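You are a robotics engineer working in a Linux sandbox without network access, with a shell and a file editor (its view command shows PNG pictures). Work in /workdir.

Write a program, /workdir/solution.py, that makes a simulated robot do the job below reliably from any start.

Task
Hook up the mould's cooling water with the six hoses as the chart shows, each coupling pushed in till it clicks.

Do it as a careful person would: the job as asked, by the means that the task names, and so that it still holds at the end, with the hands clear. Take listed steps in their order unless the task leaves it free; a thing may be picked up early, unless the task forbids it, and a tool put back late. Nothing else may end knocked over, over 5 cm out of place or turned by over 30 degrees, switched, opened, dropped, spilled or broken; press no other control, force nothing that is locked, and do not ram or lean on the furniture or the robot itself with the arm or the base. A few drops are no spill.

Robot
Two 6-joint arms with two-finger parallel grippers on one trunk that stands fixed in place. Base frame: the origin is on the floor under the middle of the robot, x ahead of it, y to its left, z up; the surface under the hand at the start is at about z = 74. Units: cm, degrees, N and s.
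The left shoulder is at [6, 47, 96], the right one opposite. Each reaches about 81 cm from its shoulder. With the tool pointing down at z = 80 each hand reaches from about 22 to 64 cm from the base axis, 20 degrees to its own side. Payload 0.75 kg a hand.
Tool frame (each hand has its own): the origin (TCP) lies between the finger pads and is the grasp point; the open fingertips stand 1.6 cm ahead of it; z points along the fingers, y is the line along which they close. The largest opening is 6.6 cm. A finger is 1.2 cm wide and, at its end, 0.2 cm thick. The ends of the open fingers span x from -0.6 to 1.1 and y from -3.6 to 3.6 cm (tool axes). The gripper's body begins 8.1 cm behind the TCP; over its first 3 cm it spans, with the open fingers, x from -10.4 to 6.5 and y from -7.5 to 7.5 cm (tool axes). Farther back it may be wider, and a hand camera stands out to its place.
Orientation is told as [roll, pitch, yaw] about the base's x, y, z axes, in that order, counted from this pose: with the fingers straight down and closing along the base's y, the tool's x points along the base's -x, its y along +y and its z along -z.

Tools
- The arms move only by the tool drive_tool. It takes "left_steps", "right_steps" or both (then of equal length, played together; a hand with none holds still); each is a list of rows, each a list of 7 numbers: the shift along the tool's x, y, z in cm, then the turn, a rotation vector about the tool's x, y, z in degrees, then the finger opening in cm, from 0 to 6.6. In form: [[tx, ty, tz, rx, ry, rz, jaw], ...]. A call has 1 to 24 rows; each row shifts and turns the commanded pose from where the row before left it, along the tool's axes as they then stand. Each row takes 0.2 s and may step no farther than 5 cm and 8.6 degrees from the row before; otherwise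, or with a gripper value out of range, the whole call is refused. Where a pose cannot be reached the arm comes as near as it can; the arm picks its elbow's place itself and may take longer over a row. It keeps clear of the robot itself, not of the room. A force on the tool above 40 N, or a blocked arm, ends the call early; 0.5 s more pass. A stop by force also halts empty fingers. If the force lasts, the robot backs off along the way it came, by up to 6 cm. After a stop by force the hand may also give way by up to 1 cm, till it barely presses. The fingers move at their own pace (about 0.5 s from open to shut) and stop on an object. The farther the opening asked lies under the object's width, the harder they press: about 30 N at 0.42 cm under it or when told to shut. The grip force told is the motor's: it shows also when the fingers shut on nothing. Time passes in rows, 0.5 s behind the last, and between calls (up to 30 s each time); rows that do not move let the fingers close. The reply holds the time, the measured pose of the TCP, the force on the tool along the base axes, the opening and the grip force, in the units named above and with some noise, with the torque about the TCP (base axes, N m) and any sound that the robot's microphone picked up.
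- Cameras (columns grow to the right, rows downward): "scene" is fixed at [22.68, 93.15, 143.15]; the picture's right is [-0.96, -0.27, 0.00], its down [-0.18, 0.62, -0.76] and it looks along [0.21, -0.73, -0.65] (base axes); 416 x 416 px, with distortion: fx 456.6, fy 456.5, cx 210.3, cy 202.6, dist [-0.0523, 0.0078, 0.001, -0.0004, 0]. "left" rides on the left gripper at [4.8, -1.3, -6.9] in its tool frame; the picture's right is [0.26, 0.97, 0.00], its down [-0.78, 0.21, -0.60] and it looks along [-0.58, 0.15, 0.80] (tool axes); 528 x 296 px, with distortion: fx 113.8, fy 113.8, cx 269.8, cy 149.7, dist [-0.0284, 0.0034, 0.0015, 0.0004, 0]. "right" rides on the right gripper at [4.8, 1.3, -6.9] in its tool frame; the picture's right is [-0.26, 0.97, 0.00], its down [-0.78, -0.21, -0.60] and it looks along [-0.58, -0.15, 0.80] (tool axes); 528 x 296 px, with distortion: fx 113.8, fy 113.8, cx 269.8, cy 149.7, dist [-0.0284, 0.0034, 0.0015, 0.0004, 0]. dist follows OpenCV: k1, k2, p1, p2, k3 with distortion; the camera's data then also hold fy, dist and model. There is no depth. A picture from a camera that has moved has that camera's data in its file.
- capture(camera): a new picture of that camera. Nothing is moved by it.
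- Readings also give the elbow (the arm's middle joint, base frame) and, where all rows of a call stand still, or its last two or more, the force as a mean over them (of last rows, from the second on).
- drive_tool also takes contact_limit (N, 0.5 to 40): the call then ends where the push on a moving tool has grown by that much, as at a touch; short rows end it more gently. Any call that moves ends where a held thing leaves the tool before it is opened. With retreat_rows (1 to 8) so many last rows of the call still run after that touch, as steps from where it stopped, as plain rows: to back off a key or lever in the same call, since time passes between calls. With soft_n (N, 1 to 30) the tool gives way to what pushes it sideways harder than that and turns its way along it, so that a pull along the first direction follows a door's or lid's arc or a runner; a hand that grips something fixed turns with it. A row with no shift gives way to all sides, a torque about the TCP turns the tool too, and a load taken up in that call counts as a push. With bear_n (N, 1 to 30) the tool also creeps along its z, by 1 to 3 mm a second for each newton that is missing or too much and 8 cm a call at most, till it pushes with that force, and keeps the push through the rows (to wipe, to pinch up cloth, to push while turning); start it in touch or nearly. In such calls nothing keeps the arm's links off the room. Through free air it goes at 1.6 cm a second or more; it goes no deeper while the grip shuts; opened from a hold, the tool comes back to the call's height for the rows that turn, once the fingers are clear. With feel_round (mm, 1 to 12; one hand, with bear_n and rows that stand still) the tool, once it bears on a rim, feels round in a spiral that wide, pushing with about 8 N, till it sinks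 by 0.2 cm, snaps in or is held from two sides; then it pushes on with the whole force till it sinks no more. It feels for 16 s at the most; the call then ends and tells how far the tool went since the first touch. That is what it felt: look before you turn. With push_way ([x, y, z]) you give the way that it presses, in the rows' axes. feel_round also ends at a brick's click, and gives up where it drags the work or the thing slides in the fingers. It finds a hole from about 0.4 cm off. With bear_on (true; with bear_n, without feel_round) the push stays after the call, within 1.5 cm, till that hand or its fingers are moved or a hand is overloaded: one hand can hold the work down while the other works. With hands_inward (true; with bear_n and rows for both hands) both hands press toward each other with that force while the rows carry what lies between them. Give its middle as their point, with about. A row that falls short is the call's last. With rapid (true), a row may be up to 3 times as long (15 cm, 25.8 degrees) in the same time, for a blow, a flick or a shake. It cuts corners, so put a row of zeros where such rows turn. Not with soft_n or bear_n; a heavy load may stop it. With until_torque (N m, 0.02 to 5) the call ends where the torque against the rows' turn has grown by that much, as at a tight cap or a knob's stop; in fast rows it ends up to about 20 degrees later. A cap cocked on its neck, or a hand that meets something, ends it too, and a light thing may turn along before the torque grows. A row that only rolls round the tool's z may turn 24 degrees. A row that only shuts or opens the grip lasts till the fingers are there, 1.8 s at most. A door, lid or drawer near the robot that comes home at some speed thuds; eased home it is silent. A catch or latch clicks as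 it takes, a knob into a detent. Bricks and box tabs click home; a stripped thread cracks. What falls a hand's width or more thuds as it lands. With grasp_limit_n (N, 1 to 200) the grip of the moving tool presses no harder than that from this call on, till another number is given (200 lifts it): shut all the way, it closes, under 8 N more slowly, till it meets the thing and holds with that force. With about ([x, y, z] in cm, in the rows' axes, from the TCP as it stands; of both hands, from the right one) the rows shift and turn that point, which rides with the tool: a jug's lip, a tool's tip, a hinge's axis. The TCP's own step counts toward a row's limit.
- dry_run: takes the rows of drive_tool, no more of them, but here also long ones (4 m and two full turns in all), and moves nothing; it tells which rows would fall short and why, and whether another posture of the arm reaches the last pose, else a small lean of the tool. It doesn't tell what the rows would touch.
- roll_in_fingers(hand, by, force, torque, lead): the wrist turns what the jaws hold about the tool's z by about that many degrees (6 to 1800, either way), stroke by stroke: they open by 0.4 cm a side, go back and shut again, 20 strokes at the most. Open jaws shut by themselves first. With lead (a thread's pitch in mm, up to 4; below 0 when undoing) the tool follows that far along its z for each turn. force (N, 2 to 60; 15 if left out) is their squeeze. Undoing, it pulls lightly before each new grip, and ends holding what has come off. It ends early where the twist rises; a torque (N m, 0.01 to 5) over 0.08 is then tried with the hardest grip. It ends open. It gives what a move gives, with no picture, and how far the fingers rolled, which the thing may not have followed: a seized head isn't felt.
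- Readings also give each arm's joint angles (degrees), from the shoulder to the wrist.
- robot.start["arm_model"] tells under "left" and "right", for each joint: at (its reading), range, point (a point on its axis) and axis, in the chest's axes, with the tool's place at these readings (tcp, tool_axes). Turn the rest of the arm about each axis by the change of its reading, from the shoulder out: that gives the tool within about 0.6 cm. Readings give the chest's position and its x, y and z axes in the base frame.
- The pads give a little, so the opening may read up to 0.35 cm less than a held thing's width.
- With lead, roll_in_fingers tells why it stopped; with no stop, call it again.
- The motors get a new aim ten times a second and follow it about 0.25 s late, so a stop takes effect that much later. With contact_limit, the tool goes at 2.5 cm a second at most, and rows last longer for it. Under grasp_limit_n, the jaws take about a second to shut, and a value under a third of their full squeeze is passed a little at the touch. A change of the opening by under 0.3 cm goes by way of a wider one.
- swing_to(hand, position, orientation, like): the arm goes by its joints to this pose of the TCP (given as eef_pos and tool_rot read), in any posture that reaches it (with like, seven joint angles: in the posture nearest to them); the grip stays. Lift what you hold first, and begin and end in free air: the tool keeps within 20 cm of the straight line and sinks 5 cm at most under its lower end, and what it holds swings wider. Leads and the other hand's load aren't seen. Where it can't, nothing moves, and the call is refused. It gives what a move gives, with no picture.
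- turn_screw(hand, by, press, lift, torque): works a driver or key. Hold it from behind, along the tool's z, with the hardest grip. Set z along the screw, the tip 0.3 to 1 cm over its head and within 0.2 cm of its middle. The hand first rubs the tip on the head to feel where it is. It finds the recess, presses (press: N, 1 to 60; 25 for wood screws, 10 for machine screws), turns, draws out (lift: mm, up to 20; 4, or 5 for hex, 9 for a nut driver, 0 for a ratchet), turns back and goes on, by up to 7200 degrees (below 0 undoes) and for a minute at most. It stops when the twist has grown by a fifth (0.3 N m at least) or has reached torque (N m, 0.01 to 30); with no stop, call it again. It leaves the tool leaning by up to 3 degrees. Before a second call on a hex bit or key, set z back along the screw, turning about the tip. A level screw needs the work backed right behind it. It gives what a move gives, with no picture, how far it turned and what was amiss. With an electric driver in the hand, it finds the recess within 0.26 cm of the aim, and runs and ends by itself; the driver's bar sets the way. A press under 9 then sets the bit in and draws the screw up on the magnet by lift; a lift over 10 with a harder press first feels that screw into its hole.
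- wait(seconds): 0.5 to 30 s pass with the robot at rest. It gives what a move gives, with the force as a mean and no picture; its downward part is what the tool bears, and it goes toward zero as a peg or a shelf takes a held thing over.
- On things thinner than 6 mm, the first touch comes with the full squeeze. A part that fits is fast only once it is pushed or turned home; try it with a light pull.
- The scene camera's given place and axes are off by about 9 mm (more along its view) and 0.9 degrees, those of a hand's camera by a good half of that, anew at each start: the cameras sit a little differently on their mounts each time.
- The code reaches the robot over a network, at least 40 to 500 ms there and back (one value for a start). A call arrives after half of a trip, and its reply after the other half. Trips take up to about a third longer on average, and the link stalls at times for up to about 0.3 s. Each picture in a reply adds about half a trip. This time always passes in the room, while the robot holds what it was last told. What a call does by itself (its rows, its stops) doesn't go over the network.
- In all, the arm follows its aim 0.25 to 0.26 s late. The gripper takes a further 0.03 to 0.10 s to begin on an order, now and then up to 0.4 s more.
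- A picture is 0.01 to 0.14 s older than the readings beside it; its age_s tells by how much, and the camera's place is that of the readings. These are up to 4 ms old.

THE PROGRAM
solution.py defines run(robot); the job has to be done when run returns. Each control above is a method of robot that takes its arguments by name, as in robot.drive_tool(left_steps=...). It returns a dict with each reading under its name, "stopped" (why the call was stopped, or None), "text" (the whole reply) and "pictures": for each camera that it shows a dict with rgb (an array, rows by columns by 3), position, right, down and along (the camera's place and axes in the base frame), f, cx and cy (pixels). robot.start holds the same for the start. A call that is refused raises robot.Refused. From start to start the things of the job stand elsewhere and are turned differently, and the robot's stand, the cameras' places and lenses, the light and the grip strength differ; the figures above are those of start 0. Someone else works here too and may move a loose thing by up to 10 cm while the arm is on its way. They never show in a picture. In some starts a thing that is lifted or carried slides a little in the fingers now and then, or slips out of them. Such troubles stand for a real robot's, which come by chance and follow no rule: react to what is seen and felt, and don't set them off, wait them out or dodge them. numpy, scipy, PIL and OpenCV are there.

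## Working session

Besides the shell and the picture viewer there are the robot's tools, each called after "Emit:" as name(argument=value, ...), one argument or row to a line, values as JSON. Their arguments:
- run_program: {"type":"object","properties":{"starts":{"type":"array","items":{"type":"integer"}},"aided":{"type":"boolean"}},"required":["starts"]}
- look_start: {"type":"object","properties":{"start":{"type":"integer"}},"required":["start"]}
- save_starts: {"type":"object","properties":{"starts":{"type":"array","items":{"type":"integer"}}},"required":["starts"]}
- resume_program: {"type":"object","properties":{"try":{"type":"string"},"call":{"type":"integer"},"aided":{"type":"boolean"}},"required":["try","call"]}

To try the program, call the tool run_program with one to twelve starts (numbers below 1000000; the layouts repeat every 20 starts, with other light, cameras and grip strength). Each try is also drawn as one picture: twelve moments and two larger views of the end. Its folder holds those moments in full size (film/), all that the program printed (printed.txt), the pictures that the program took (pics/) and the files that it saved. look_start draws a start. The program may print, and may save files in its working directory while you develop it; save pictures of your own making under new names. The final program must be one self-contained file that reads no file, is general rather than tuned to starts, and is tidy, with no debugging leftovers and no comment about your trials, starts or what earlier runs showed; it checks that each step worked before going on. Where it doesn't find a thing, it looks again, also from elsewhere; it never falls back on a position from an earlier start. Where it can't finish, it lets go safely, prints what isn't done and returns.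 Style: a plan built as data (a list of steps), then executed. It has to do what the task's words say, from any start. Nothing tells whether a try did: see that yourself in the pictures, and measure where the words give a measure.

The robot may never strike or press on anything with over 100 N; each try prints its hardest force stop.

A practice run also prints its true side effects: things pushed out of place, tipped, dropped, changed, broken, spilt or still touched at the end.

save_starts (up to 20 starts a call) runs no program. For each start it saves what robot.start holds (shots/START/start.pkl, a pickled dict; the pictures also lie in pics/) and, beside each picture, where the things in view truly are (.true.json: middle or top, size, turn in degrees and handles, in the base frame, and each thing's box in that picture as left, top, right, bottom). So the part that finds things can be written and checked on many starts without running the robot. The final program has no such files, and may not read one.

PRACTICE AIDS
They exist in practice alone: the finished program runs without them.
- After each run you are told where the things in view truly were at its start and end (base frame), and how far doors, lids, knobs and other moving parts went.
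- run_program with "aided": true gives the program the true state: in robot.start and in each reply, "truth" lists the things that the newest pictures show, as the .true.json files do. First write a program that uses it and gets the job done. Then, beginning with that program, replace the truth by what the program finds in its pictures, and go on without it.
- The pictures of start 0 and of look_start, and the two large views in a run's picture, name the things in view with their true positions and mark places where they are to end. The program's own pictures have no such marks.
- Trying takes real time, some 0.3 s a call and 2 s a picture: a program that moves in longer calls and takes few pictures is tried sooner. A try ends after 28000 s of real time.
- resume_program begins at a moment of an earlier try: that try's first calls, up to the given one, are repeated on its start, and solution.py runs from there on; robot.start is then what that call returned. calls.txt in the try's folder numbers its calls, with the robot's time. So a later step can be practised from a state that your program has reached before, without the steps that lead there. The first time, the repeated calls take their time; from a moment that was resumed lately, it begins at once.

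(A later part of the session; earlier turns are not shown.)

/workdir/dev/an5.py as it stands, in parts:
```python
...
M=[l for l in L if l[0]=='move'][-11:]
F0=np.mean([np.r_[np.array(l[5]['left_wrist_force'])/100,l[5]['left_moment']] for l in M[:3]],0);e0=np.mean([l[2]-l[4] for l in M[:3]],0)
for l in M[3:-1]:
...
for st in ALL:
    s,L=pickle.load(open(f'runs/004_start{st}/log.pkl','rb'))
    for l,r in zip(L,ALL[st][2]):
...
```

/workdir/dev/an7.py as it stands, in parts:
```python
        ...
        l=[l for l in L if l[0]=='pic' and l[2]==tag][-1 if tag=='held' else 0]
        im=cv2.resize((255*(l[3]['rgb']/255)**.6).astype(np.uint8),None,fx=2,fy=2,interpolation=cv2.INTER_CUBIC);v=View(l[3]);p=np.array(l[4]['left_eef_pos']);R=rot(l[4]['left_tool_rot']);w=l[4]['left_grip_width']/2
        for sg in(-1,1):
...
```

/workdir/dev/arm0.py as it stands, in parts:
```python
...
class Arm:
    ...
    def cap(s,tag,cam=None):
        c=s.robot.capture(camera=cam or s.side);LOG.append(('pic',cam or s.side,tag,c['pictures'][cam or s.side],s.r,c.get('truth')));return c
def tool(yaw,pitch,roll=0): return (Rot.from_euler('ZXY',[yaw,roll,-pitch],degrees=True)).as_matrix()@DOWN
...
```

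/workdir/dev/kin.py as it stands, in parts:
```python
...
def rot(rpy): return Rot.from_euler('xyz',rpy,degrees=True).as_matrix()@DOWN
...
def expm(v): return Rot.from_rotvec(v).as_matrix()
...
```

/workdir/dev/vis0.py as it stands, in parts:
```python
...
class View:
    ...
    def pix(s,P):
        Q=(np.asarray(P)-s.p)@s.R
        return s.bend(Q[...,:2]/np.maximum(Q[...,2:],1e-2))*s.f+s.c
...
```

View /workdir/v/all.png

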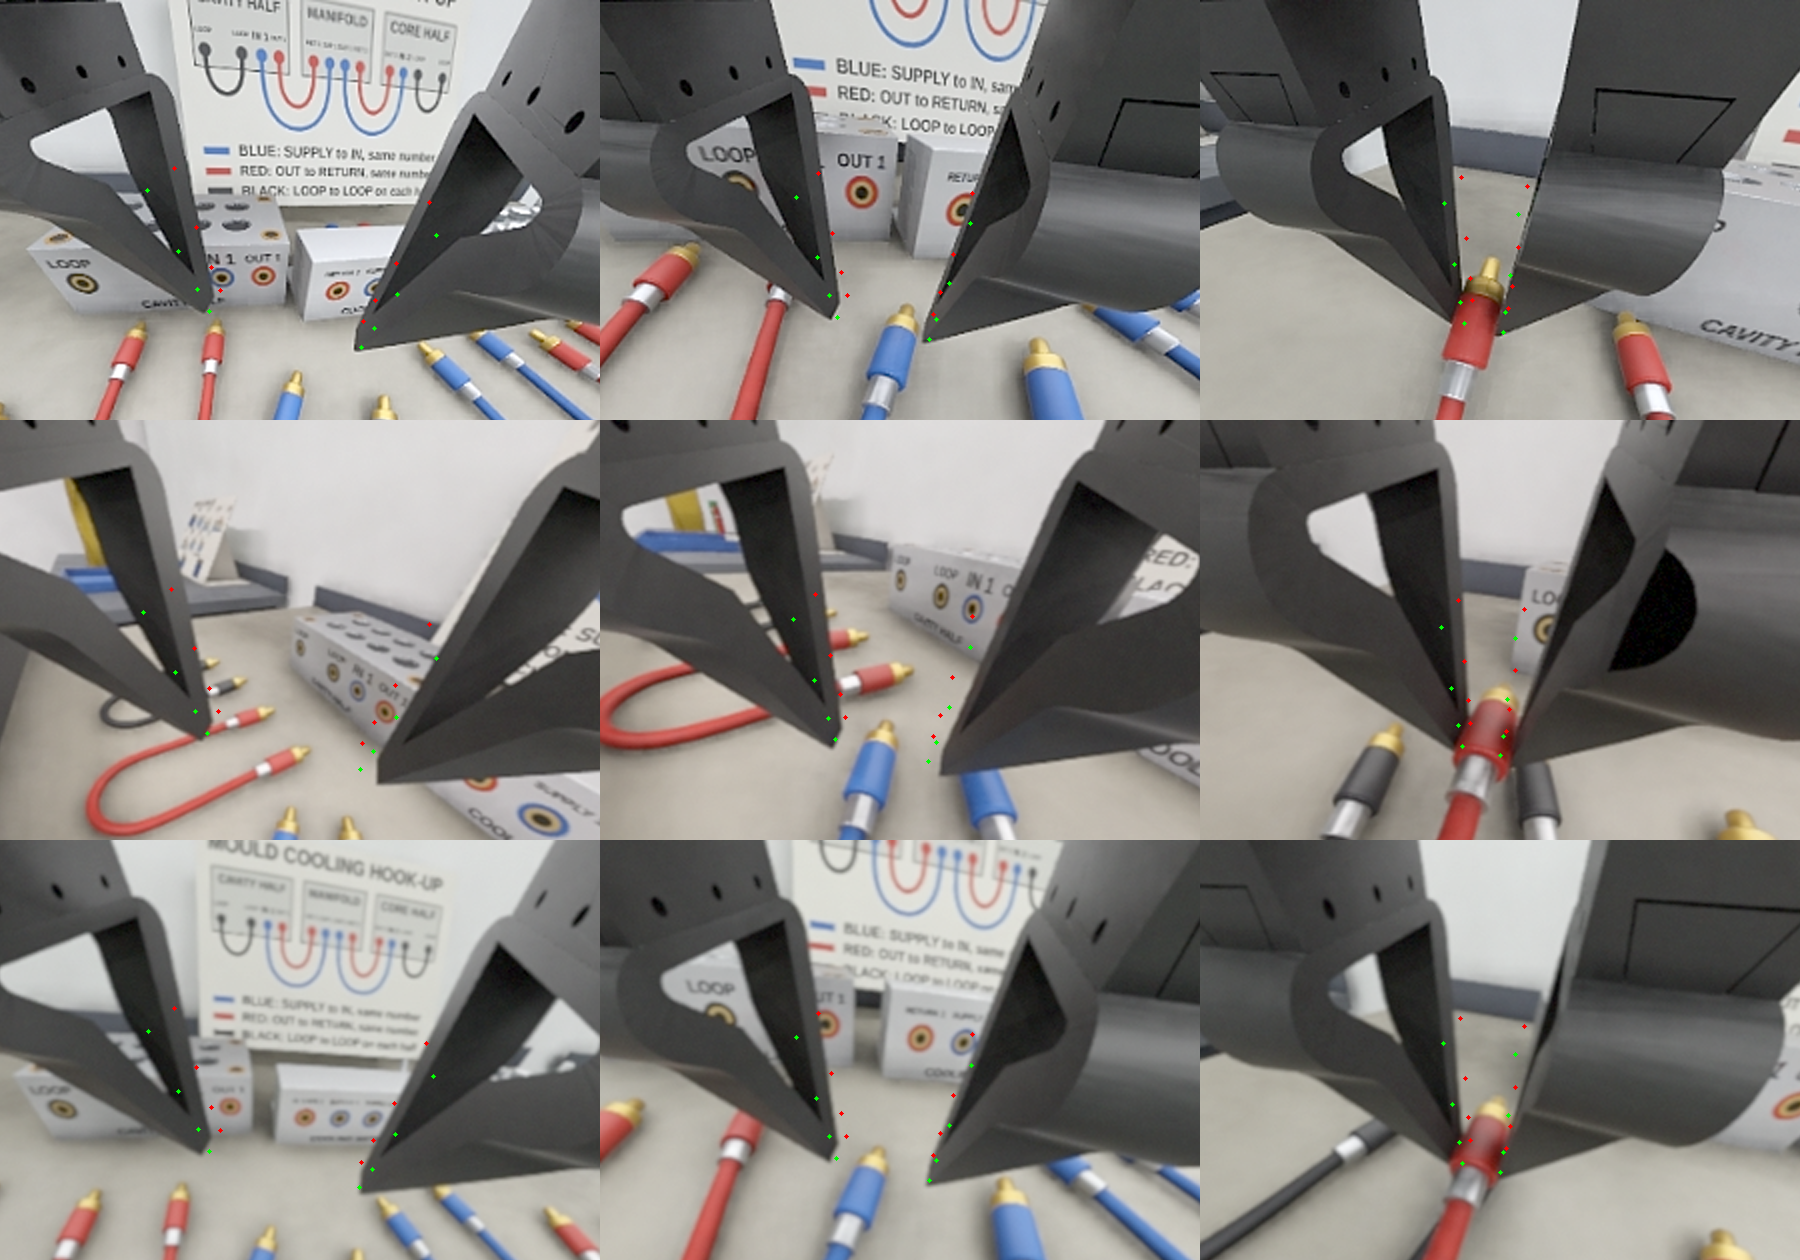

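```bash
cd /workdir
cat > dev/an8.py <<'EOF'
import pickle,sys,glob,time,copy,itertools
sys.path.insert(0,'dev')
from vis0 import *
from scipy.ndimage import map_coordinates
from scipy.sparse import lil_matrix
np.set_printoptions(precision=3,suppress=True,linewidth=200)
D=[]
def add(key,side,r,pics):
    v=View(pics[0]);p=np.array(r[side+'_eef_pos']);R=rot(r[side+'_tool_rot']);v.p=R.T@(v.p-p);v.R=R.T@v.R
    D.append((key,v,np.max([q['rgb'].mean(2) for q in pics],0)/255,r[side+'_grip_width']/2))
for st in range(20):
    s=pickle.load(open(f'shots/{st}/start.pkl','rb'))
    for side in('left','right'):
        f=f'runs/004_start{st}/log.pkl'
        add((st,side),side,s,[s['pictures'][side]]+([l[2] for l in pickle.load(open(f,'rb'))[1] if l[0]==side and l[1][side+'_grip_width']>6] if glob.glob(f) else []))
print([np.mean([d[1].p for d in D if d[0][1]==sd],0) for sd in('left','right')],np.std([d[1].p for d in D if d[0][1]=='left'],0))
for st,f in((4,'011'),(5,'011'),(6,'011'),(7,'005')):
    L=[l for l in pickle.load(open(f'runs/{f}_start{st}/log.pkl','rb'))[1] if l[0]=='pic' and l[2] in('a3','close','at')]
    add((st,'left'),'left',L[0][4],[l[3] for l in L])
keys=sorted({d[0] for d in D})
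def lines(m,w):
    za=np.linspace(.9,-2.5,8);zb=np.linspace(1.1,-.9,8);out=[]
    for sg in(-1,1):
        out.append((np.c_[m[0]+m[1]*(za-1.6),sg*(w+m[6]+0*za),za],np.array([0,-sg,0.])))
        out.append((np.c_[m[2]+m[3]*(zb-1.6),sg*(w+m[4]+m[5]*(zb-1.6)),zb],np.array([1,sg,0.])))
    return out
def edges(d,m,t,rng):
    _,v,g,w=d;E=[];N=[];W=[];s=np.arange(-rng,rng+.1,.25)
    for P,o in lines(m,w):
        uv=v.pix(P-t);e=uv[-1]-uv[0];n=np.array([e[1],-e[0]])/np.linalg.norm(e);n*=np.sign(n@(v.pix(P[0]-t+.1*o)-uv[0]))
        q=uv[:,None]+s[:,None]*n;pr=map_coordinates(g,[q[...,1],q[...,0]],order=1)
        gr=pr[:,8:]-pr[:,:-8];k=(gr*(np.minimum.accumulate(pr[:,::-1],1)[:,::-1][:,:-8]<.4)).argmax(1)
        wt=np.maximum(gr,0)**2*(np.abs(np.arange(gr.shape[1])-k[:,None])<=8)+1e-9
        E.append(uv+((wt@s[4:-4])/wt.sum(1))[:,None]*n);N.append(np.tile(n,(8,1))*(gr.max(1)>.12)[:,None])
    return np.vstack(E),np.vstack(N)
x=np.r_[-.15,.2,.65,-.2,.2,-.45,0,np.zeros(6*len(keys))]
def T(x,d): i=keys.index(d[0]);return x[7+6*i:13+6*i]
def one(x,d,E):
    t=T(x,d);return ((d[1].pix((np.vstack([l[0] for l in lines(x,d[3])])-t[:3])@expm(np.radians(t[3:])))-E[0])*E[1]).sum(1)/.3
for rng in(12,6,4):
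    Es=[edges(d,x,T(x,d)[:3],rng) for d in D]
    f=lambda x:np.r_[np.hstack([one(x,d,E) for d,E in zip(D,Es)]),x[7:]/np.tile([.3,.3,.3,.25,.25,.25],len(keys))]
    S=lil_matrix((len(f(x)),len(x)));S[:,:7]=1
    for j,d in enumerate(D): i=keys.index(d[0]);S[32*j:32*j+32,7+6*i:13+6*i]=1
    for i in range(6*len(keys)):S[32*len(D)+i,7+i]=1
    o=least_squares(f,x,loss='soft_l1',f_scale=2,jac_sparsity=S,max_nfev=40);x=o.x;print(x[:7],np.median(np.abs(o.fun))*.3)
X=x[7:].reshape(-1,6);print(X.mean(0),X.std(0),np.abs(X).max(0),X[keys.index((7,'left'))],X[keys.index((5,'left'))])
s,L=pickle.load(open('runs/011_start6/log.pkl','rb'));M=[l for l in L if l[0]=='move']
for i,l in enumerate(M):
    if l[5]['stopped']: print([(m[5]['left_wrist_force'],m[5]['left_eef_pos']) for m in M[i-2:i+1]])
EOF
time python3 dev/an8.py
```

```text
[array([ 4.792, -1.277, -6.929]), array([ 4.757,  1.262, -7.002])] [0.065 0.047 0.011]
[-0.61   0.178  0.786 -0.234  0.468 -0.321  0.24 ] 0.15349762056970276
[-0.667  0.175  0.797 -0.234  0.435 -0.322  0.295] 0.13996465808499495
[-0.649  0.179  0.785 -0.235  0.436 -0.32   0.295] 0.13673396048535727
[-0.005  0.04   0.124 -0.039 -0.003 -0.146] [0.354 0.315 0.697 0.865 0.208 0.72 ] [0.77  0.693 2.814 1.471 0.666 2.626] [0.102 0.131 0.232 1.47  0.453 0.111] [-0.43   0.304  0.644  0.958  0.075  0.61 ]
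[([-5.6, 3.7, 13.9], [38.75, 11.64, 75.71]), ([-4.2, 3.3, 18.5], [38.74, 11.63, 75.7]), ([1.3, -1.6, 0.3], [38.98, 11.82, 75.68])]
[([-9.9, 5.5, 12.8], [42.33, 25.94, 75.75]), ([-13.6, 7.9, 21.9], [42.34, 25.89, 75.74]), ([2.3, -1.6, 1.1], [42.5, 25.7, 75.75])]
real	0m8.760s
user	0m8.448s
sys	0m0.323s
```

```bash
cd /workdir && ls dev runs && cat dev/kin.py dev/arm0.py
```

```text
dev:
an1.py
an2.py
an3.py
an4.py
an5.py
an6.py
an7.py
an8.py
arm0.py
ba.pkl
kin.py
ports.pkl
ports2.pkl
sheet.py
show.py
vis0.py

runs:
002_start0
003_start0
003_start27
003_start3
004_start1
004_start10
004_start14
004_start16
004_start18
004_start19
004_start5
004_start7
005_start7
006_start7
007_start7
008_start7
009_start7
010_start7
011_start4
011_start5
011_start6
import numpy as np
from scipy.spatial.transform import Rotation as Rot
DOWN=np.diag([-1.,1,-1])
def rot(rpy): return Rot.from_euler('xyz',rpy,degrees=True).as_matrix()@DOWN
def rpy(R): return Rot.from_matrix(R@DOWN).as_euler('xyz',degrees=True)
def expm(v): return Rot.from_rotvec(v).as_matrix()
def logm(R): return Rot.from_matrix(R).as_rotvec()
USE=[0,1,3,4,5,6]
class Kin:
    def __init__(s,start,side):
        m=start['arm_model'][side]
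        o=np.array([0,0,96.])
        s.q0=np.radians(m['at'])[USE]; s.pt=np.array(m['point'])[USE]+o
        a=np.array(m['axis'])[USE]; s.ax=a/np.linalg.norm(a,axis=1)[:,None]
        s.p0=np.array(m['tcp'])+o; s.R0=Rot.from_matrix(np.array(m['tool_axes']).T).as_matrix()
        s.lim=np.radians(m['range'])[USE]
    def fk(s,q,jac=False):
        R=np.eye(3);t=np.zeros(3);A=[];P=[]
        for i in range(6):
            A.append(R@s.ax[i]);P.append(R@s.pt[i]+t)
            E=expm(s.ax[i]*(q[i]-s.q0[i])); t=t+R@(s.pt[i]-E@s.pt[i]); R=R@E
        p=R@s.p0+t;R=R@s.R0
        if not jac: return p,R
        A=np.array(A);P=np.array(P)
        return p,R,np.vstack([np.cross(A,p-P).T,A.T])
    def ik(s,p,R,q):
        q=q.copy();W=np.array([1,1,1,20,20,20.])
        for i in range(60):
            p1,R1,J=s.fk(q,True); e=np.r_[p-p1,logm(R@R1.T)]*W
            if np.linalg.norm(e)<1e-4: break
            J=J*W[:,None]; d=np.linalg.solve(J.T@J+0.01*np.eye(6),J.T@e); q+=d*min(1,0.3/np.abs(d).max())
        return q
def rows_to(p,R,p1,R1,jaw,step=3.,turn=7.):
    rv=np.degrees(logm(R.T@R1))
    n=int(max(1,np.ceil(np.linalg.norm(p1-p)/step),np.ceil(np.linalg.norm(rv)/turn)))
    out=[];d=(p1-p)/n;Q=R.copy();dR=expm(np.radians(rv/n))
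    for i in range(n):
        out.append([*map(float,Q.T@d),*map(float,rv/n),jaw]);Q=Q@dR
    return out
import pickle,time
np.set_printoptions(precision=2,suppress=True,linewidth=200)
LOG=[]
class Arm:
    def __init__(s,robot,side):
        s.robot=robot;s.side=side;s.K=Kin(robot.start,side);s.E=np.eye(3);s.d=np.zeros(3)
        s.read(robot.start);s.cp,s.cR=s.K.p0.copy(),s.K.R0.copy();s.cq=s.K.q0.copy();s.jaw=6.6
        s.hi=np.radians([.25,.6,.6,.4,.3,.3]);s.lo=-np.radians([.25,1.7,.6,.4,.5,.3])
    def read(s,r):
        s.r=r;s.p=np.array(r[s.side+'_eef_pos']);s.R=rot(r[s.side+'_tool_rot'])
        s.q=s.K.ik(s.p,s.R,np.radians(r[s.side+'_joint angles'])[USE]);s.F=np.array(r[s.side+'_wrist_force'])
    def pose(s): return s.p+s.d,s.R@s.E
    def drive(s,q,hold=2,step=3.,**kw):
        p,R=s.K.fk(q);rows=rows_to(s.cp,s.cR,p,R,s.jaw,step,7)+[[0,0,0,0,0,0,s.jaw]]*hold
        q0=s.q
        for i in range(0,len(rows),24):
            r=s.robot.drive_tool(**{s.side+'_steps':rows[i:i+24]},**kw)
        s.cp,s.cR,s.cq=p,R,q;s.read(r);LOG.append(('move',s.side,q,q0,s.q,r))
        if 'commanded pose is now' in r['text']: s.cp,s.cR,s.cq=s.p,s.R,s.q
        ex=[l for l in r['text'].split('\n') if not l.startswith(('t:','left','right','chest','stops so'))]
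        if ex: print('EXTRA',ex)
    def go(s,p,R,n=1,tol=.08,step=3.,hold=3):
        qt=s.K.ik(p-s.d,R@s.E.T,s.q)
        for i in range(n):
            dq=qt-s.q;q0=s.q
            mv=np.abs(dq)>np.radians([.05,.06,.07,.15,.15,.4])
            s.drive(np.where(mv,qt+np.where(dq>0,s.hi,s.lo),s.cq),step=step,hold=hold)
            e=s.cq-s.q;m=s.q-q0
            s.hi=np.where(mv&(dq>0),s.hi+np.where(m>.002,.5,1)*(e-s.hi),s.hi);s.lo=np.where(mv&(dq<0),s.lo+np.where(m<-.002,.5,1)*(e-s.lo),s.lo)
            err=p-s.pose()[0]
            if np.linalg.norm(err)<tol: break
        if n>1: print('  go',i+1,err)
    def grip(s,w): s.jaw=w;s.drive(s.cq,3)
    def cap(s,tag,cam=None):
        c=s.robot.capture(camera=cam or s.side);LOG.append(('pic',cam or s.side,tag,c['pictures'][cam or s.side],s.r,c.get('truth')));return c
def tool(yaw,pitch,roll=0): return (Rot.from_euler('ZXY',[yaw,roll,-pitch],degrees=True)).as_matrix()@DOWN
def near(r,p):
    t=min([t for t in r['truth'] if t['name']=='hose coupling'],key=lambda t:np.linalg.norm(np.array(t['centre'])-p))
    return np.array(t['centre']),t['yaw']+90,t['tilt']
```

```bash
cd /workdir && cat dev/vis0.py dev/an4.py dev/an8.py dev/sheet.py dev/show.py
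```

```text
import numpy as np, cv2
from scipy.optimize import least_squares
from scipy.special import ndtr
from kin import *
class View:
    def __init__(s,pic):
        s.rgb=pic['rgb'].astype(np.float32)/255
        s.p=np.array(pic['position'],float)
        s.R=Rot.from_matrix(np.array([pic['right'],pic['down'],pic['along']]).T).as_matrix()
        s.f=np.array([pic['f'],pic.get('fy',pic['f'])]);s.c=np.array([pic['cx'],pic['cy']]);s.k=np.array(pic['dist'])
    def bend(s,n):
        k1,k2,p1,p2,k3=s.k;x,y=n[...,0],n[...,1];r=np.minimum(x*x+y*y,12);g=1+r*(k1+r*(k2+r*k3))
        return np.stack([x*g+2*p1*x*y+p2*(r+2*x*x),y*g+p1*(r+2*y*y)+2*p2*x*y],-1)
    def pix(s,P):
        Q=(np.asarray(P)-s.p)@s.R
        return s.bend(Q[...,:2]/np.maximum(Q[...,2:],1e-2))*s.f+s.c
    def ray(s,uv):
        d=(np.asarray(uv,float)-s.c)/s.f;n=d.copy()
        for i in range(6): n=n+d-s.bend(n)
        r=np.concatenate([n,np.ones_like(n[...,:1])],-1)@s.R.T
        return r/np.linalg.norm(r,axis=-1,keepdims=True)
    def sample(s,P):
        uv=np.clip(s.pix(P),-9,9999).astype(np.float32)
        return cv2.remap(s.rgb,uv[...,0],uv[...,1],cv2.INTER_LINEAR)
RADII=np.array([.42,.8,1.15])
RING={'red':(.68,.14,.12),'blue':(.1,.27,.62),'black':(.1,.1,.1)}
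MIX=np.array([[.33,.33,.33],[.9,-.9,0],[.45,.45,-.9]],np.float32)
def tmpl(col,r):
    n=int(r*1.3+1);y,x=np.mgrid[-n:n+1,-n:n+1];d=np.hypot(x,y)
    t=np.zeros(d.shape+(3,))+.6
    for rad,c in zip(RADII[::-1],[RING[col],(.7,.55,.25),(.08,.08,.08)]):
        a=ndtr((rad/RADII[2]*r-d)/1.1)[...,None];t=t*(1-a)+a*c
    return t.astype(np.float32)@MIX.T
def find_ports(v,thr=.7):
    out=[];F=130
    u,w=np.meshgrid(np.arange(-260,261)/F,np.arange(-25,200)/F)
    for yaw in(-.25,0,.25):
        n=np.array([np.cos(yaw),np.sin(yaw),0]);rt=np.array([n[1],-n[0],0])
        D=n+u[...,None]*rt+w[...,None]*[0,0,-1.]
        im=v.sample(v.p+10*D)@MIX.T
        for r in 4.2*1.17**np.arange(11):
            for col in RING:
                t=tmpl(col,r);h=len(t)//2
                m=cv2.matchTemplate(im,t,cv2.TM_CCOEFF_NORMED)
                for y,x in zip(*np.nonzero((m>thr)&(m==cv2.dilate(m,np.ones((5,5)))))):
                    if im[y:y+2*h+1,x:x+2*h+1,2].std()<.02: continue
                    out.append((m[y,x],col,v.p+D[y+h,x+h]*F*RADII[2]/r,n))
    out.sort(key=lambda o:-o[0]);keep=[]
    for o in out:
        d=o[2]-v.p;d/=np.linalg.norm(d)
        if all(np.linalg.norm(np.cross(k[2]-v.p,d))>1.0 for k in keep): keep.append(o)
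    return keep
def fit_ellipse(v,P,n):
    rt=np.array([n[1],-n[0],0]);up=np.array([0,0,1.])
    c=v.pix(P);A=np.stack([v.pix(P+.5*rt)-v.pix(P-.5*rt),v.pix(P+.5*up)-v.pix(P-.5*up)],1)
    h=int(np.abs(A).sum(1).max()*1.5+2)
    y,x=np.mgrid[-h:h+1,-h:h+1];uv=np.stack([x,y],-1).reshape(-1,2)+np.round(c).astype(int)
    uv=uv[(uv>=0).all(1)&(uv<[528,296]).all(1)]
    d=v.ray(uv);X=v.p+d*(((P-v.p)@n)/(d@n))[:,None]-P;X=np.stack([X@rt,X@up],1)
    k=np.hypot(*X.T)<1.5;X=X[k];I=v.rgb[uv[k,1],uv[k,0]]
    if len(I)<30: return None
    Ai=np.linalg.inv(A)
    def res(x,full=False):
        Y=(X-x[:2])@np.array([[1+x[2],x[4]],[x[4],1+x[3]]]);r=np.hypot(*Y.T)+1e-6
        g=np.linalg.norm((Y/r[:,None])@Ai,axis=1)+1e-6
        B=np.c_[ndtr((np.array([x[6],x[7],1.15])-r[:,None])/(g[:,None]*x[5])),np.ones(len(r))]
        C=np.linalg.lstsq(B,I,rcond=None)[0]
        if full: return np.cumsum(C[::-1],0)[::-1]
        return np.r_[(B@C-I).ravel(),(x[6:8]-RADII[:2])*.5]
    o=least_squares(res,[0,0,0,0,0,.8,*RADII[:2]],max_nfev=25);x=o.x
    return dict(uv=v.pix(P+x[0]*rt+x[1]*up),x=x,rms=np.sqrt(np.mean(o.fun**2)),C=res(x,True),A=A@np.linalg.inv([[1+x[2],x[4]],[x[4],1+x[3]]]))
import pickle,sys,glob,time,copy,itertools
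sys.path.insert(0,'dev')
from vis0 import *
from scipy import ndimage as ni
np.set_printoptions(precision=2,suppress=True,linewidth=200)
D=pickle.load(open('dev/ports2.pkl','rb'))
PAT=[('kkbr',np.array([0,7.8,12.2,16.2])),('rbbr',np.array([0,4,8,12.])),('rbkk',np.array([0,4,8.4,16.2]))]
def assoc(v,o):
    out={}
    for b,(cols,off) in enumerate(PAT):
        best=None
        for m in(4,3):
            for sl in itertools.combinations(range(4),m):
                for ids in itertools.combinations(range(len(o)),m):
                    if any(o[i][0]!=cols[k] for i,k in zip(ids,sl)): continue
                    P=np.array([o[i][1] for i in ids]);t=off[list(sl)]
                    if abs(np.linalg.norm(P[0]-P[-1])/(t[-1]-t[0])-1)>.35: continue
                    A=[];y=[]
                    for p,tt in zip(P,t):
                        r=(p-v.p);L=np.linalg.norm(r);r/=L;W=(np.eye(3)-np.outer(r,r))/(.004*L)+np.outer(r,r)/(.05*L)
                        A.append(np.c_[W,W*tt]);y.append(W@p)
                    A=np.vstack(A);y=np.hstack(y);x=np.linalg.lstsq(A,y,rcond=None)[0]
                    c=((A@x-y)**2).sum()+((np.linalg.norm(x[3:])-1)/.05)**2
                    if c<15 and(best is None or c<best[0]): best=(c,ids,sl,x)
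            if best: break
        if best: out[b]=best
    return out
ALL={}
for st in (1,5,7,10,14,16,18,19):
    s,L=pickle.load(open(f'runs/004_start{st}/log.pkl','rb'))
    T={tuple(t['centre']):t for l in L for t in l[3] if t['name']=='hose coupling'}
    T=[t for t in T.values() if t['tilt']==90 and t['centre'][2]<75]
    C=np.array([t['centre'] for t in T]);a=np.radians([t['yaw']+90 for t in T]);U=np.c_[np.cos(a),np.sin(a),0*a]
    V=[View(l[2]) for l in L];obs=[];B=[[],[],[]];blobs=[]
    for i,v in enumerate(V):
        ob=[]
        for b,(c,ids,sl,x) in assoc(v,D[st,i]).items():
            B[b].append([x[0],x[1],np.arctan2(x[3],-x[4])]);ob+=[(b,k,D[st,i][j][2]) for j,k in zip(ids,sl)]
        obs.append(ob)
        I=v.rgb;g=(I[...,:2].min(2)-I[...,2])/(I[...,0]+.08);lab,n=ni.label(g>.33)
        blobs.append(np.array([c[::-1] for c,ar in zip(ni.center_of_mass(lab>0,lab,range(1,n+1)),np.bincount(lab.ravel())[1:]) if 8<ar<300 and 12<c[1]<516 and c[0]>12]+[[9999,9999]]))
    def cam(i,x):
        w=copy.copy(V[i]);w.p=V[i].p+x[:3];w.R=expm(np.radians(x[3:]))@V[i].R;return w
    def ports(g):
        offs=[np.cumsum([0,g[10],g[11],g[12]]),np.arange(4)*g[13],np.cumsum([0,g[12],g[11],g[10]])]
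        return np.array([[[g[3*b]+t*np.sin(g[3*b+2]),g[3*b+1]-t*np.cos(g[3*b+2]),g[9]+(g[15] if b==1 else 0)] for t in offs[b]] for b in range(3)])
    x=np.r_[np.ravel([np.median(b,0) for b in B]),78.8,7.8,4.4,4,4,1.8,0,np.zeros(12+6*len(V))]
    def cx(x,i): return x[16+6*(i>=7):22+6*(i>=7)]+x[28+6*i:34+6*i]
    cb=[[] for v in V]
    def res(x):
        P=ports(x);Q=C+U*x[14];r=[x[16:28]/np.tile([1,1,1,4,4,4],2),x[28:]/np.tile([.7,.7,.7,2,2,2],len(V))]
        for i in range(len(V)):
            w=cam(i,cx(x,i))
            if obs[i]: r.append((w.pix([P[b,k] for b,k,_ in obs[i]])-[o[2] for o in obs[i]]).ravel()/.25)
            if cb[i]: r.append((w.pix(Q[[j for j,_ in cb[i]]])-[o[1] for o in cb[i]]).ravel()/.7)
        return np.hstack(r)
    for gate in(0,12,6,3):
        for i in range(len(V)):
            w=cam(i,cx(x,i));uv=w.pix(C+U*x[14]);d=np.linalg.norm(uv[:,None]-blobs[i],axis=2)
            cb[i]=[(j,blobs[i][d[j].argmin()]) for j in range(len(C)) if d[j].min()<gate]
            if gate<=6 and gate and D[st,i]:
                q=np.array([o[2] for o in D[st,i]]);d=np.linalg.norm(w.pix(ports(x).reshape(-1,3))[:,None]-q,axis=2)
                obs[i]=[(j//4,j%4,q[d[j].argmin()]) for j in range(12) if d[j].min()<gate]
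        o=least_squares(res,x,loss='soft_l1',f_scale=2,max_nfev=12,x_scale='jac');x=o.x
    print('start',st,'rms',np.sqrt(np.mean(o.fun**2)).round(2),x[9:16],'yaw',np.degrees(x[2:9:3]),ports(x)[:,[0,3],:2].ravel().round(1))
    rec=[]
    for i,l in enumerate(L):
        side=l[0];R=rot(l[1][side+'_tool_rot']);p=np.array(l[1][side+'_eef_pos']);c=cx(x,i);w=cam(i,c)
        tcp=w.p+w.R@V[i].R.T@(p-V[i].p)
        rec.append((side,l[1][side+'_joint angles'],p,R,V[i].p,V[i].R,w.p,w.R,len(obs[i]),len(cb[i])))
        if st in(7,19) and len(obs[i])+len(cb[i])>7: print('   ',side,i%7,len(obs[i]),len(cb[i]),'cam',c[:3],'tcp',tcp-p,'rotW',c[3:],'rotT',R.T@c[3:])
    ALL[st]=(x,ports(x),rec,obs,cb,C+U*x[14])
pickle.dump(ALL,open('dev/ba.pkl','wb'))
import pickle,sys,glob,time,copy,itertools
sys.path.insert(0,'dev')
from vis0 import *
from scipy.ndimage import map_coordinates
from scipy.sparse import lil_matrix
np.set_printoptions(precision=3,suppress=True,linewidth=200)
D=[]
def add(key,side,r,pics):
    v=View(pics[0]);p=np.array(r[side+'_eef_pos']);R=rot(r[side+'_tool_rot']);v.p=R.T@(v.p-p);v.R=R.T@v.R
    D.append((key,v,np.max([q['rgb'].mean(2) for q in pics],0)/255,r[side+'_grip_width']/2))
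for st in range(20):
    s=pickle.load(open(f'shots/{st}/start.pkl','rb'))
    for side in('left','right'):
        f=f'runs/004_start{st}/log.pkl'
        add((st,side),side,s,[s['pictures'][side]]+([l[2] for l in pickle.load(open(f,'rb'))[1] if l[0]==side and l[1][side+'_grip_width']>6] if glob.glob(f) else []))
print([np.mean([d[1].p for d in D if d[0][1]==sd],0) for sd in('left','right')],np.std([d[1].p for d in D if d[0][1]=='left'],0))
for st,f in((4,'011'),(5,'011'),(6,'011'),(7,'005')):
    L=[l for l in pickle.load(open(f'runs/{f}_start{st}/log.pkl','rb'))[1] if l[0]=='pic' and l[2] in('a3','close','at')]
    add((st,'left'),'left',L[0][4],[l[3] for l in L])
keys=sorted({d[0] for d in D})
def lines(m,w):
    za=np.linspace(.9,-2.5,8);zb=np.linspace(1.1,-.9,8);out=[]
    for sg in(-1,1):
        out.append((np.c_[m[0]+m[1]*(za-1.6),sg*(w+m[6]+0*za),za],np.array([0,-sg,0.])))
        out.append((np.c_[m[2]+m[3]*(zb-1.6),sg*(w+m[4]+m[5]*(zb-1.6)),zb],np.array([1,sg,0.])))
    return out
def edges(d,m,t,rng):
    _,v,g,w=d;E=[];N=[];W=[];s=np.arange(-rng,rng+.1,.25)
    for P,o in lines(m,w):
        uv=v.pix(P-t);e=uv[-1]-uv[0];n=np.array([e[1],-e[0]])/np.linalg.norm(e);n*=np.sign(n@(v.pix(P[0]-t+.1*o)-uv[0]))
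        q=uv[:,None]+s[:,None]*n;pr=map_coordinates(g,[q[...,1],q[...,0]],order=1)
        gr=pr[:,8:]-pr[:,:-8];k=(gr*(np.minimum.accumulate(pr[:,::-1],1)[:,::-1][:,:-8]<.4)).argmax(1)
        wt=np.maximum(gr,0)**2*(np.abs(np.arange(gr.shape[1])-k[:,None])<=8)+1e-9
        E.append(uv+((wt@s[4:-4])/wt.sum(1))[:,None]*n);N.append(np.tile(n,(8,1))*(gr.max(1)>.12)[:,None])
    return np.vstack(E),np.vstack(N)
x=np.r_[-.15,.2,.65,-.2,.2,-.45,0,np.zeros(6*len(keys))]
def T(x,d): i=keys.index(d[0]);return x[7+6*i:13+6*i]
def one(x,d,E):
    t=T(x,d);return ((d[1].pix((np.vstack([l[0] for l in lines(x,d[3])])-t[:3])@expm(np.radians(t[3:])))-E[0])*E[1]).sum(1)/.3
for rng in(12,6,4):
    Es=[edges(d,x,T(x,d)[:3],rng) for d in D]
    f=lambda x:np.r_[np.hstack([one(x,d,E) for d,E in zip(D,Es)]),x[7:]/np.tile([.3,.3,.3,.25,.25,.25],len(keys))]
    S=lil_matrix((len(f(x)),len(x)));S[:,:7]=1
    for j,d in enumerate(D): i=keys.index(d[0]);S[32*j:32*j+32,7+6*i:13+6*i]=1
    for i in range(6*len(keys)):S[32*len(D)+i,7+i]=1
    o=least_squares(f,x,loss='soft_l1',f_scale=2,jac_sparsity=S,max_nfev=40);x=o.x;print(x[:7],np.median(np.abs(o.fun))*.3)
X=x[7:].reshape(-1,6);print(X.mean(0),X.std(0),np.abs(X).max(0),X[keys.index((7,'left'))],X[keys.index((5,'left'))])
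s,L=pickle.load(open('runs/011_start6/log.pkl','rb'));M=[l for l in L if l[0]=='move']
for i,l in enumerate(M):
    if l[5]['stopped']: print([(m[5]['left_wrist_force'],m[5]['left_eef_pos']) for m in M[i-2:i+1]])
import cv2,numpy as np
def sheet(ims,cols,path='v/all.png',scale=1):
    ims=[cv2.resize(np.ascontiguousarray(i),None,fx=scale,fy=scale,interpolation=cv2.INTER_CUBIC) for i in ims]
    h=max(i.shape[0] for i in ims);w=max(i.shape[1] for i in ims)
    rows=-(-len(ims)//cols);g=np.zeros((rows*h,cols*w,3),np.uint8)
    for k,i in enumerate(ims):
        if i.ndim==2:i=i[...,None]
        g[k//cols*h:k//cols*h+i.shape[0],k%cols*w:k%cols*w+i.shape[1]]=np.clip(i,0,255)
    cv2.imwrite(path,g[...,::-1])
import pickle,sys,glob;sys.path.insert(0,'dev')
from sheet import *
d=sorted(glob.glob('runs/*'))[-1] if len(sys.argv)<2 else sys.argv[1]
s,L=pickle.load(open(d+'/log.pkl','rb'))
ims=[]
for l in L:
    if l[0]=='pic':
        im=l[3]['rgb']
        im=cv2.resize(im[::-1,::-1][70:230,180:340],None,fx=2.6,fy=2.6,interpolation=cv2.INTER_CUBIC) if l[1]!='scene' else im.copy()
        cv2.putText(im,str(l[2]),(3,15),0,.5,(0,255,0));ims.append(im)
sheet(ims,4)
```

```bash
cd /workdir && cat solution.py
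```

```text
import numpy as np
from scipy.spatial.transform import Rotation as Rot
DOWN=np.diag([-1.,1,-1])
def rot(rpy): return Rot.from_euler('xyz',rpy,degrees=True).as_matrix()@DOWN
def rpy(R): return Rot.from_matrix(R@DOWN).as_euler('xyz',degrees=True)
def expm(v): return Rot.from_rotvec(v).as_matrix()
def logm(R): return Rot.from_matrix(R).as_rotvec()
USE=[0,1,3,4,5,6]
class Kin:
    def __init__(s,start,side):
        m=start['arm_model'][side]
        o=np.array([0,0,96.])
        s.q0=np.radians(m['at'])[USE]; s.pt=np.array(m['point'])[USE]+o
        a=np.array(m['axis'])[USE]; s.ax=a/np.linalg.norm(a,axis=1)[:,None]
        s.p0=np.array(m['tcp'])+o; s.R0=Rot.from_matrix(np.array(m['tool_axes']).T).as_matrix()
        s.lim=np.radians(m['range'])[USE]
    def fk(s,q,jac=False):
        R=np.eye(3);t=np.zeros(3);A=[];P=[]
        for i in range(6):
            A.append(R@s.ax[i]);P.append(R@s.pt[i]+t)
            E=expm(s.ax[i]*(q[i]-s.q0[i])); t=t+R@(s.pt[i]-E@s.pt[i]); R=R@E
        p=R@s.p0+t;R=R@s.R0
        if not jac: return p,R
        A=np.array(A);P=np.array(P)
        return p,R,np.vstack([np.cross(A,p-P).T,A.T])
    def ik(s,p,R,q):
        q=q.copy();W=np.array([1,1,1,20,20,20.])
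        for i in range(60):
            p1,R1,J=s.fk(q,True); e=np.r_[p-p1,logm(R@R1.T)]*W
            if np.linalg.norm(e)<1e-4: break
            J=J*W[:,None]; d=np.linalg.solve(J.T@J+0.01*np.eye(6),J.T@e); q+=d*min(1,0.3/np.abs(d).max())
        return q
def rows_to(p,R,p1,R1,jaw,step=3.,turn=7.):
    rv=np.degrees(logm(R.T@R1))
    n=int(max(1,np.ceil(np.linalg.norm(p1-p)/step),np.ceil(np.linalg.norm(rv)/turn)))
    out=[];d=(p1-p)/n;Q=R.copy();dR=expm(np.radians(rv/n))
    for i in range(n):
        out.append([*map(float,Q.T@d),*map(float,rv/n),jaw]);Q=Q@dR
    return out
import pickle,time
np.set_printoptions(precision=2,suppress=True,linewidth=200)
LOG=[]
class Arm:
    def __init__(s,robot,side):
        s.robot=robot;s.side=side;s.K=Kin(robot.start,side);s.E=np.eye(3);s.d=np.zeros(3)
        s.read(robot.start);s.cp,s.cR=s.K.p0.copy(),s.K.R0.copy();s.cq=s.K.q0.copy();s.jaw=6.6
        s.hi=np.radians([.25,.6,.6,.4,.3,.3]);s.lo=-np.radians([.25,1.7,.6,.4,.5,.3])
    def read(s,r):
        s.r=r;s.p=np.array(r[s.side+'_eef_pos']);s.R=rot(r[s.side+'_tool_rot'])
        s.q=s.K.ik(s.p,s.R,np.radians(r[s.side+'_joint angles'])[USE]);s.F=np.array(r[s.side+'_wrist_force'])
    def pose(s): return s.p+s.d,s.R@s.E
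    def drive(s,q,hold=2,step=3.,**kw):
        p,R=s.K.fk(q);rows=rows_to(s.cp,s.cR,p,R,s.jaw,step,7)+[[0,0,0,0,0,0,s.jaw]]*hold
        q0=s.q
        for i in range(0,len(rows),24):
            r=s.robot.drive_tool(**{s.side+'_steps':rows[i:i+24]},**kw)
        s.cp,s.cR,s.cq=p,R,q;s.read(r);LOG.append(('move',s.side,q,q0,s.q,r))
        if 'commanded pose is now' in r['text']: s.cp,s.cR,s.cq=s.p,s.R,s.q
        ex=[l for l in r['text'].split('\n') if not l.startswith(('t:','left','right','chest','stops so'))]
        if ex: print('EXTRA',ex)
    def go(s,p,R,n=1,tol=.08,step=3.,hold=3):
        qt=s.K.ik(p-s.d,R@s.E.T,s.q)
        for i in range(n):
            dq=qt-s.q;q0=s.q
            mv=np.abs(dq)>np.radians([.05,.06,.07,.15,.15,.4])
            s.drive(np.where(mv,qt+np.where(dq>0,s.hi,s.lo),s.cq),step=step,hold=hold)
            e=s.cq-s.q;m=s.q-q0
            s.hi=np.where(mv&(dq>0),s.hi+np.where(m>.002,.5,1)*(e-s.hi),s.hi);s.lo=np.where(mv&(dq<0),s.lo+np.where(m<-.002,.5,1)*(e-s.lo),s.lo)
            err=p-s.pose()[0]
            if np.linalg.norm(err)<tol: break
        if n>1: print('  go',i+1,err)
    def grip(s,w): s.jaw=w;s.drive(s.cq,3)
    def cap(s,tag,cam=None):
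        c=s.robot.capture(camera=cam or s.side);LOG.append(('pic',cam or s.side,tag,c['pictures'][cam or s.side],s.r,c.get('truth')));return c
def tool(yaw,pitch,roll=0): return (Rot.from_euler('ZXY',[yaw,roll,-pitch],degrees=True)).as_matrix()@DOWN
def near(r,p):
    t=min([t for t in r['truth'] if t['name']=='hose coupling'],key=lambda t:np.linalg.norm(np.array(t['centre'])-p))
    return np.array(t['centre']),t['yaw']+90,t['tilt']
def run(robot):
    try: main(robot)
    finally: pickle.dump((robot.start,LOG),open('log.pkl','wb'))
def main(robot):
    A=Arm(robot,'left');B=Arm(robot,'right');f=open('out.txt','w')
    B.go(np.array([25,-45,108.]),tool(0,0),step=4.5,hold=0)
    cs=sorted([t['centre'] for t in robot.start['truth'] if t['name']=='hose coupling'],key=lambda c:-c[1])
    for i in(4,2):
        c,a,_=near(A.r,cs[i]);R=tool(a,15);o=np.array(cs[i+1])
        g=c-R[:,2]*.6
        A.go(g+[0,0,12],R,step=4.5);A.cap('a12');A.jaw=4.;A.go(g+[0,0,3],R,2);A.cap('a3')
        A.go(g,R,2,hold=0);A.grip(0);print(A.r['left_grip_width'],A.r['left_grip_force'],file=f)
        R=tool(0,15)
        for d in[(0,0,5),(0,0,10),(0,0,15),(0,0,20),(0,0,26),(0,0,20),(0,0,15),(0,3,11),(0,7,8),(0,10,3.3)]:
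            A.go(g+d,R,hold=1,step=2.5);c=near(A.r,A.p)
            r={'truth':[t for t in A.r['truth'] if list(t['centre'])!=list(c[0]) and (t['centre'][2]>75.5 or min(np.linalg.norm(np.array(t['centre'])-k) for j,k in enumerate(cs) if j!=i+1)>1)]}
            b=near(r,o);o=b[0]
            print(d,c[0]-g,c[1:],b[0]-g,b[1:],file=f)
            if d[2] in(10,26,11,3.3): A.cap(d,'scene')
            if d[2] in(26,3.3): A.cap('held')
        A.go(g+[0,10,.5],R);A.grip(4);A.go(g+[0,10,10],R);cs[i]=near(A.r,c[0])[0];cs[i+1]=near(A.r,o)[0]
```

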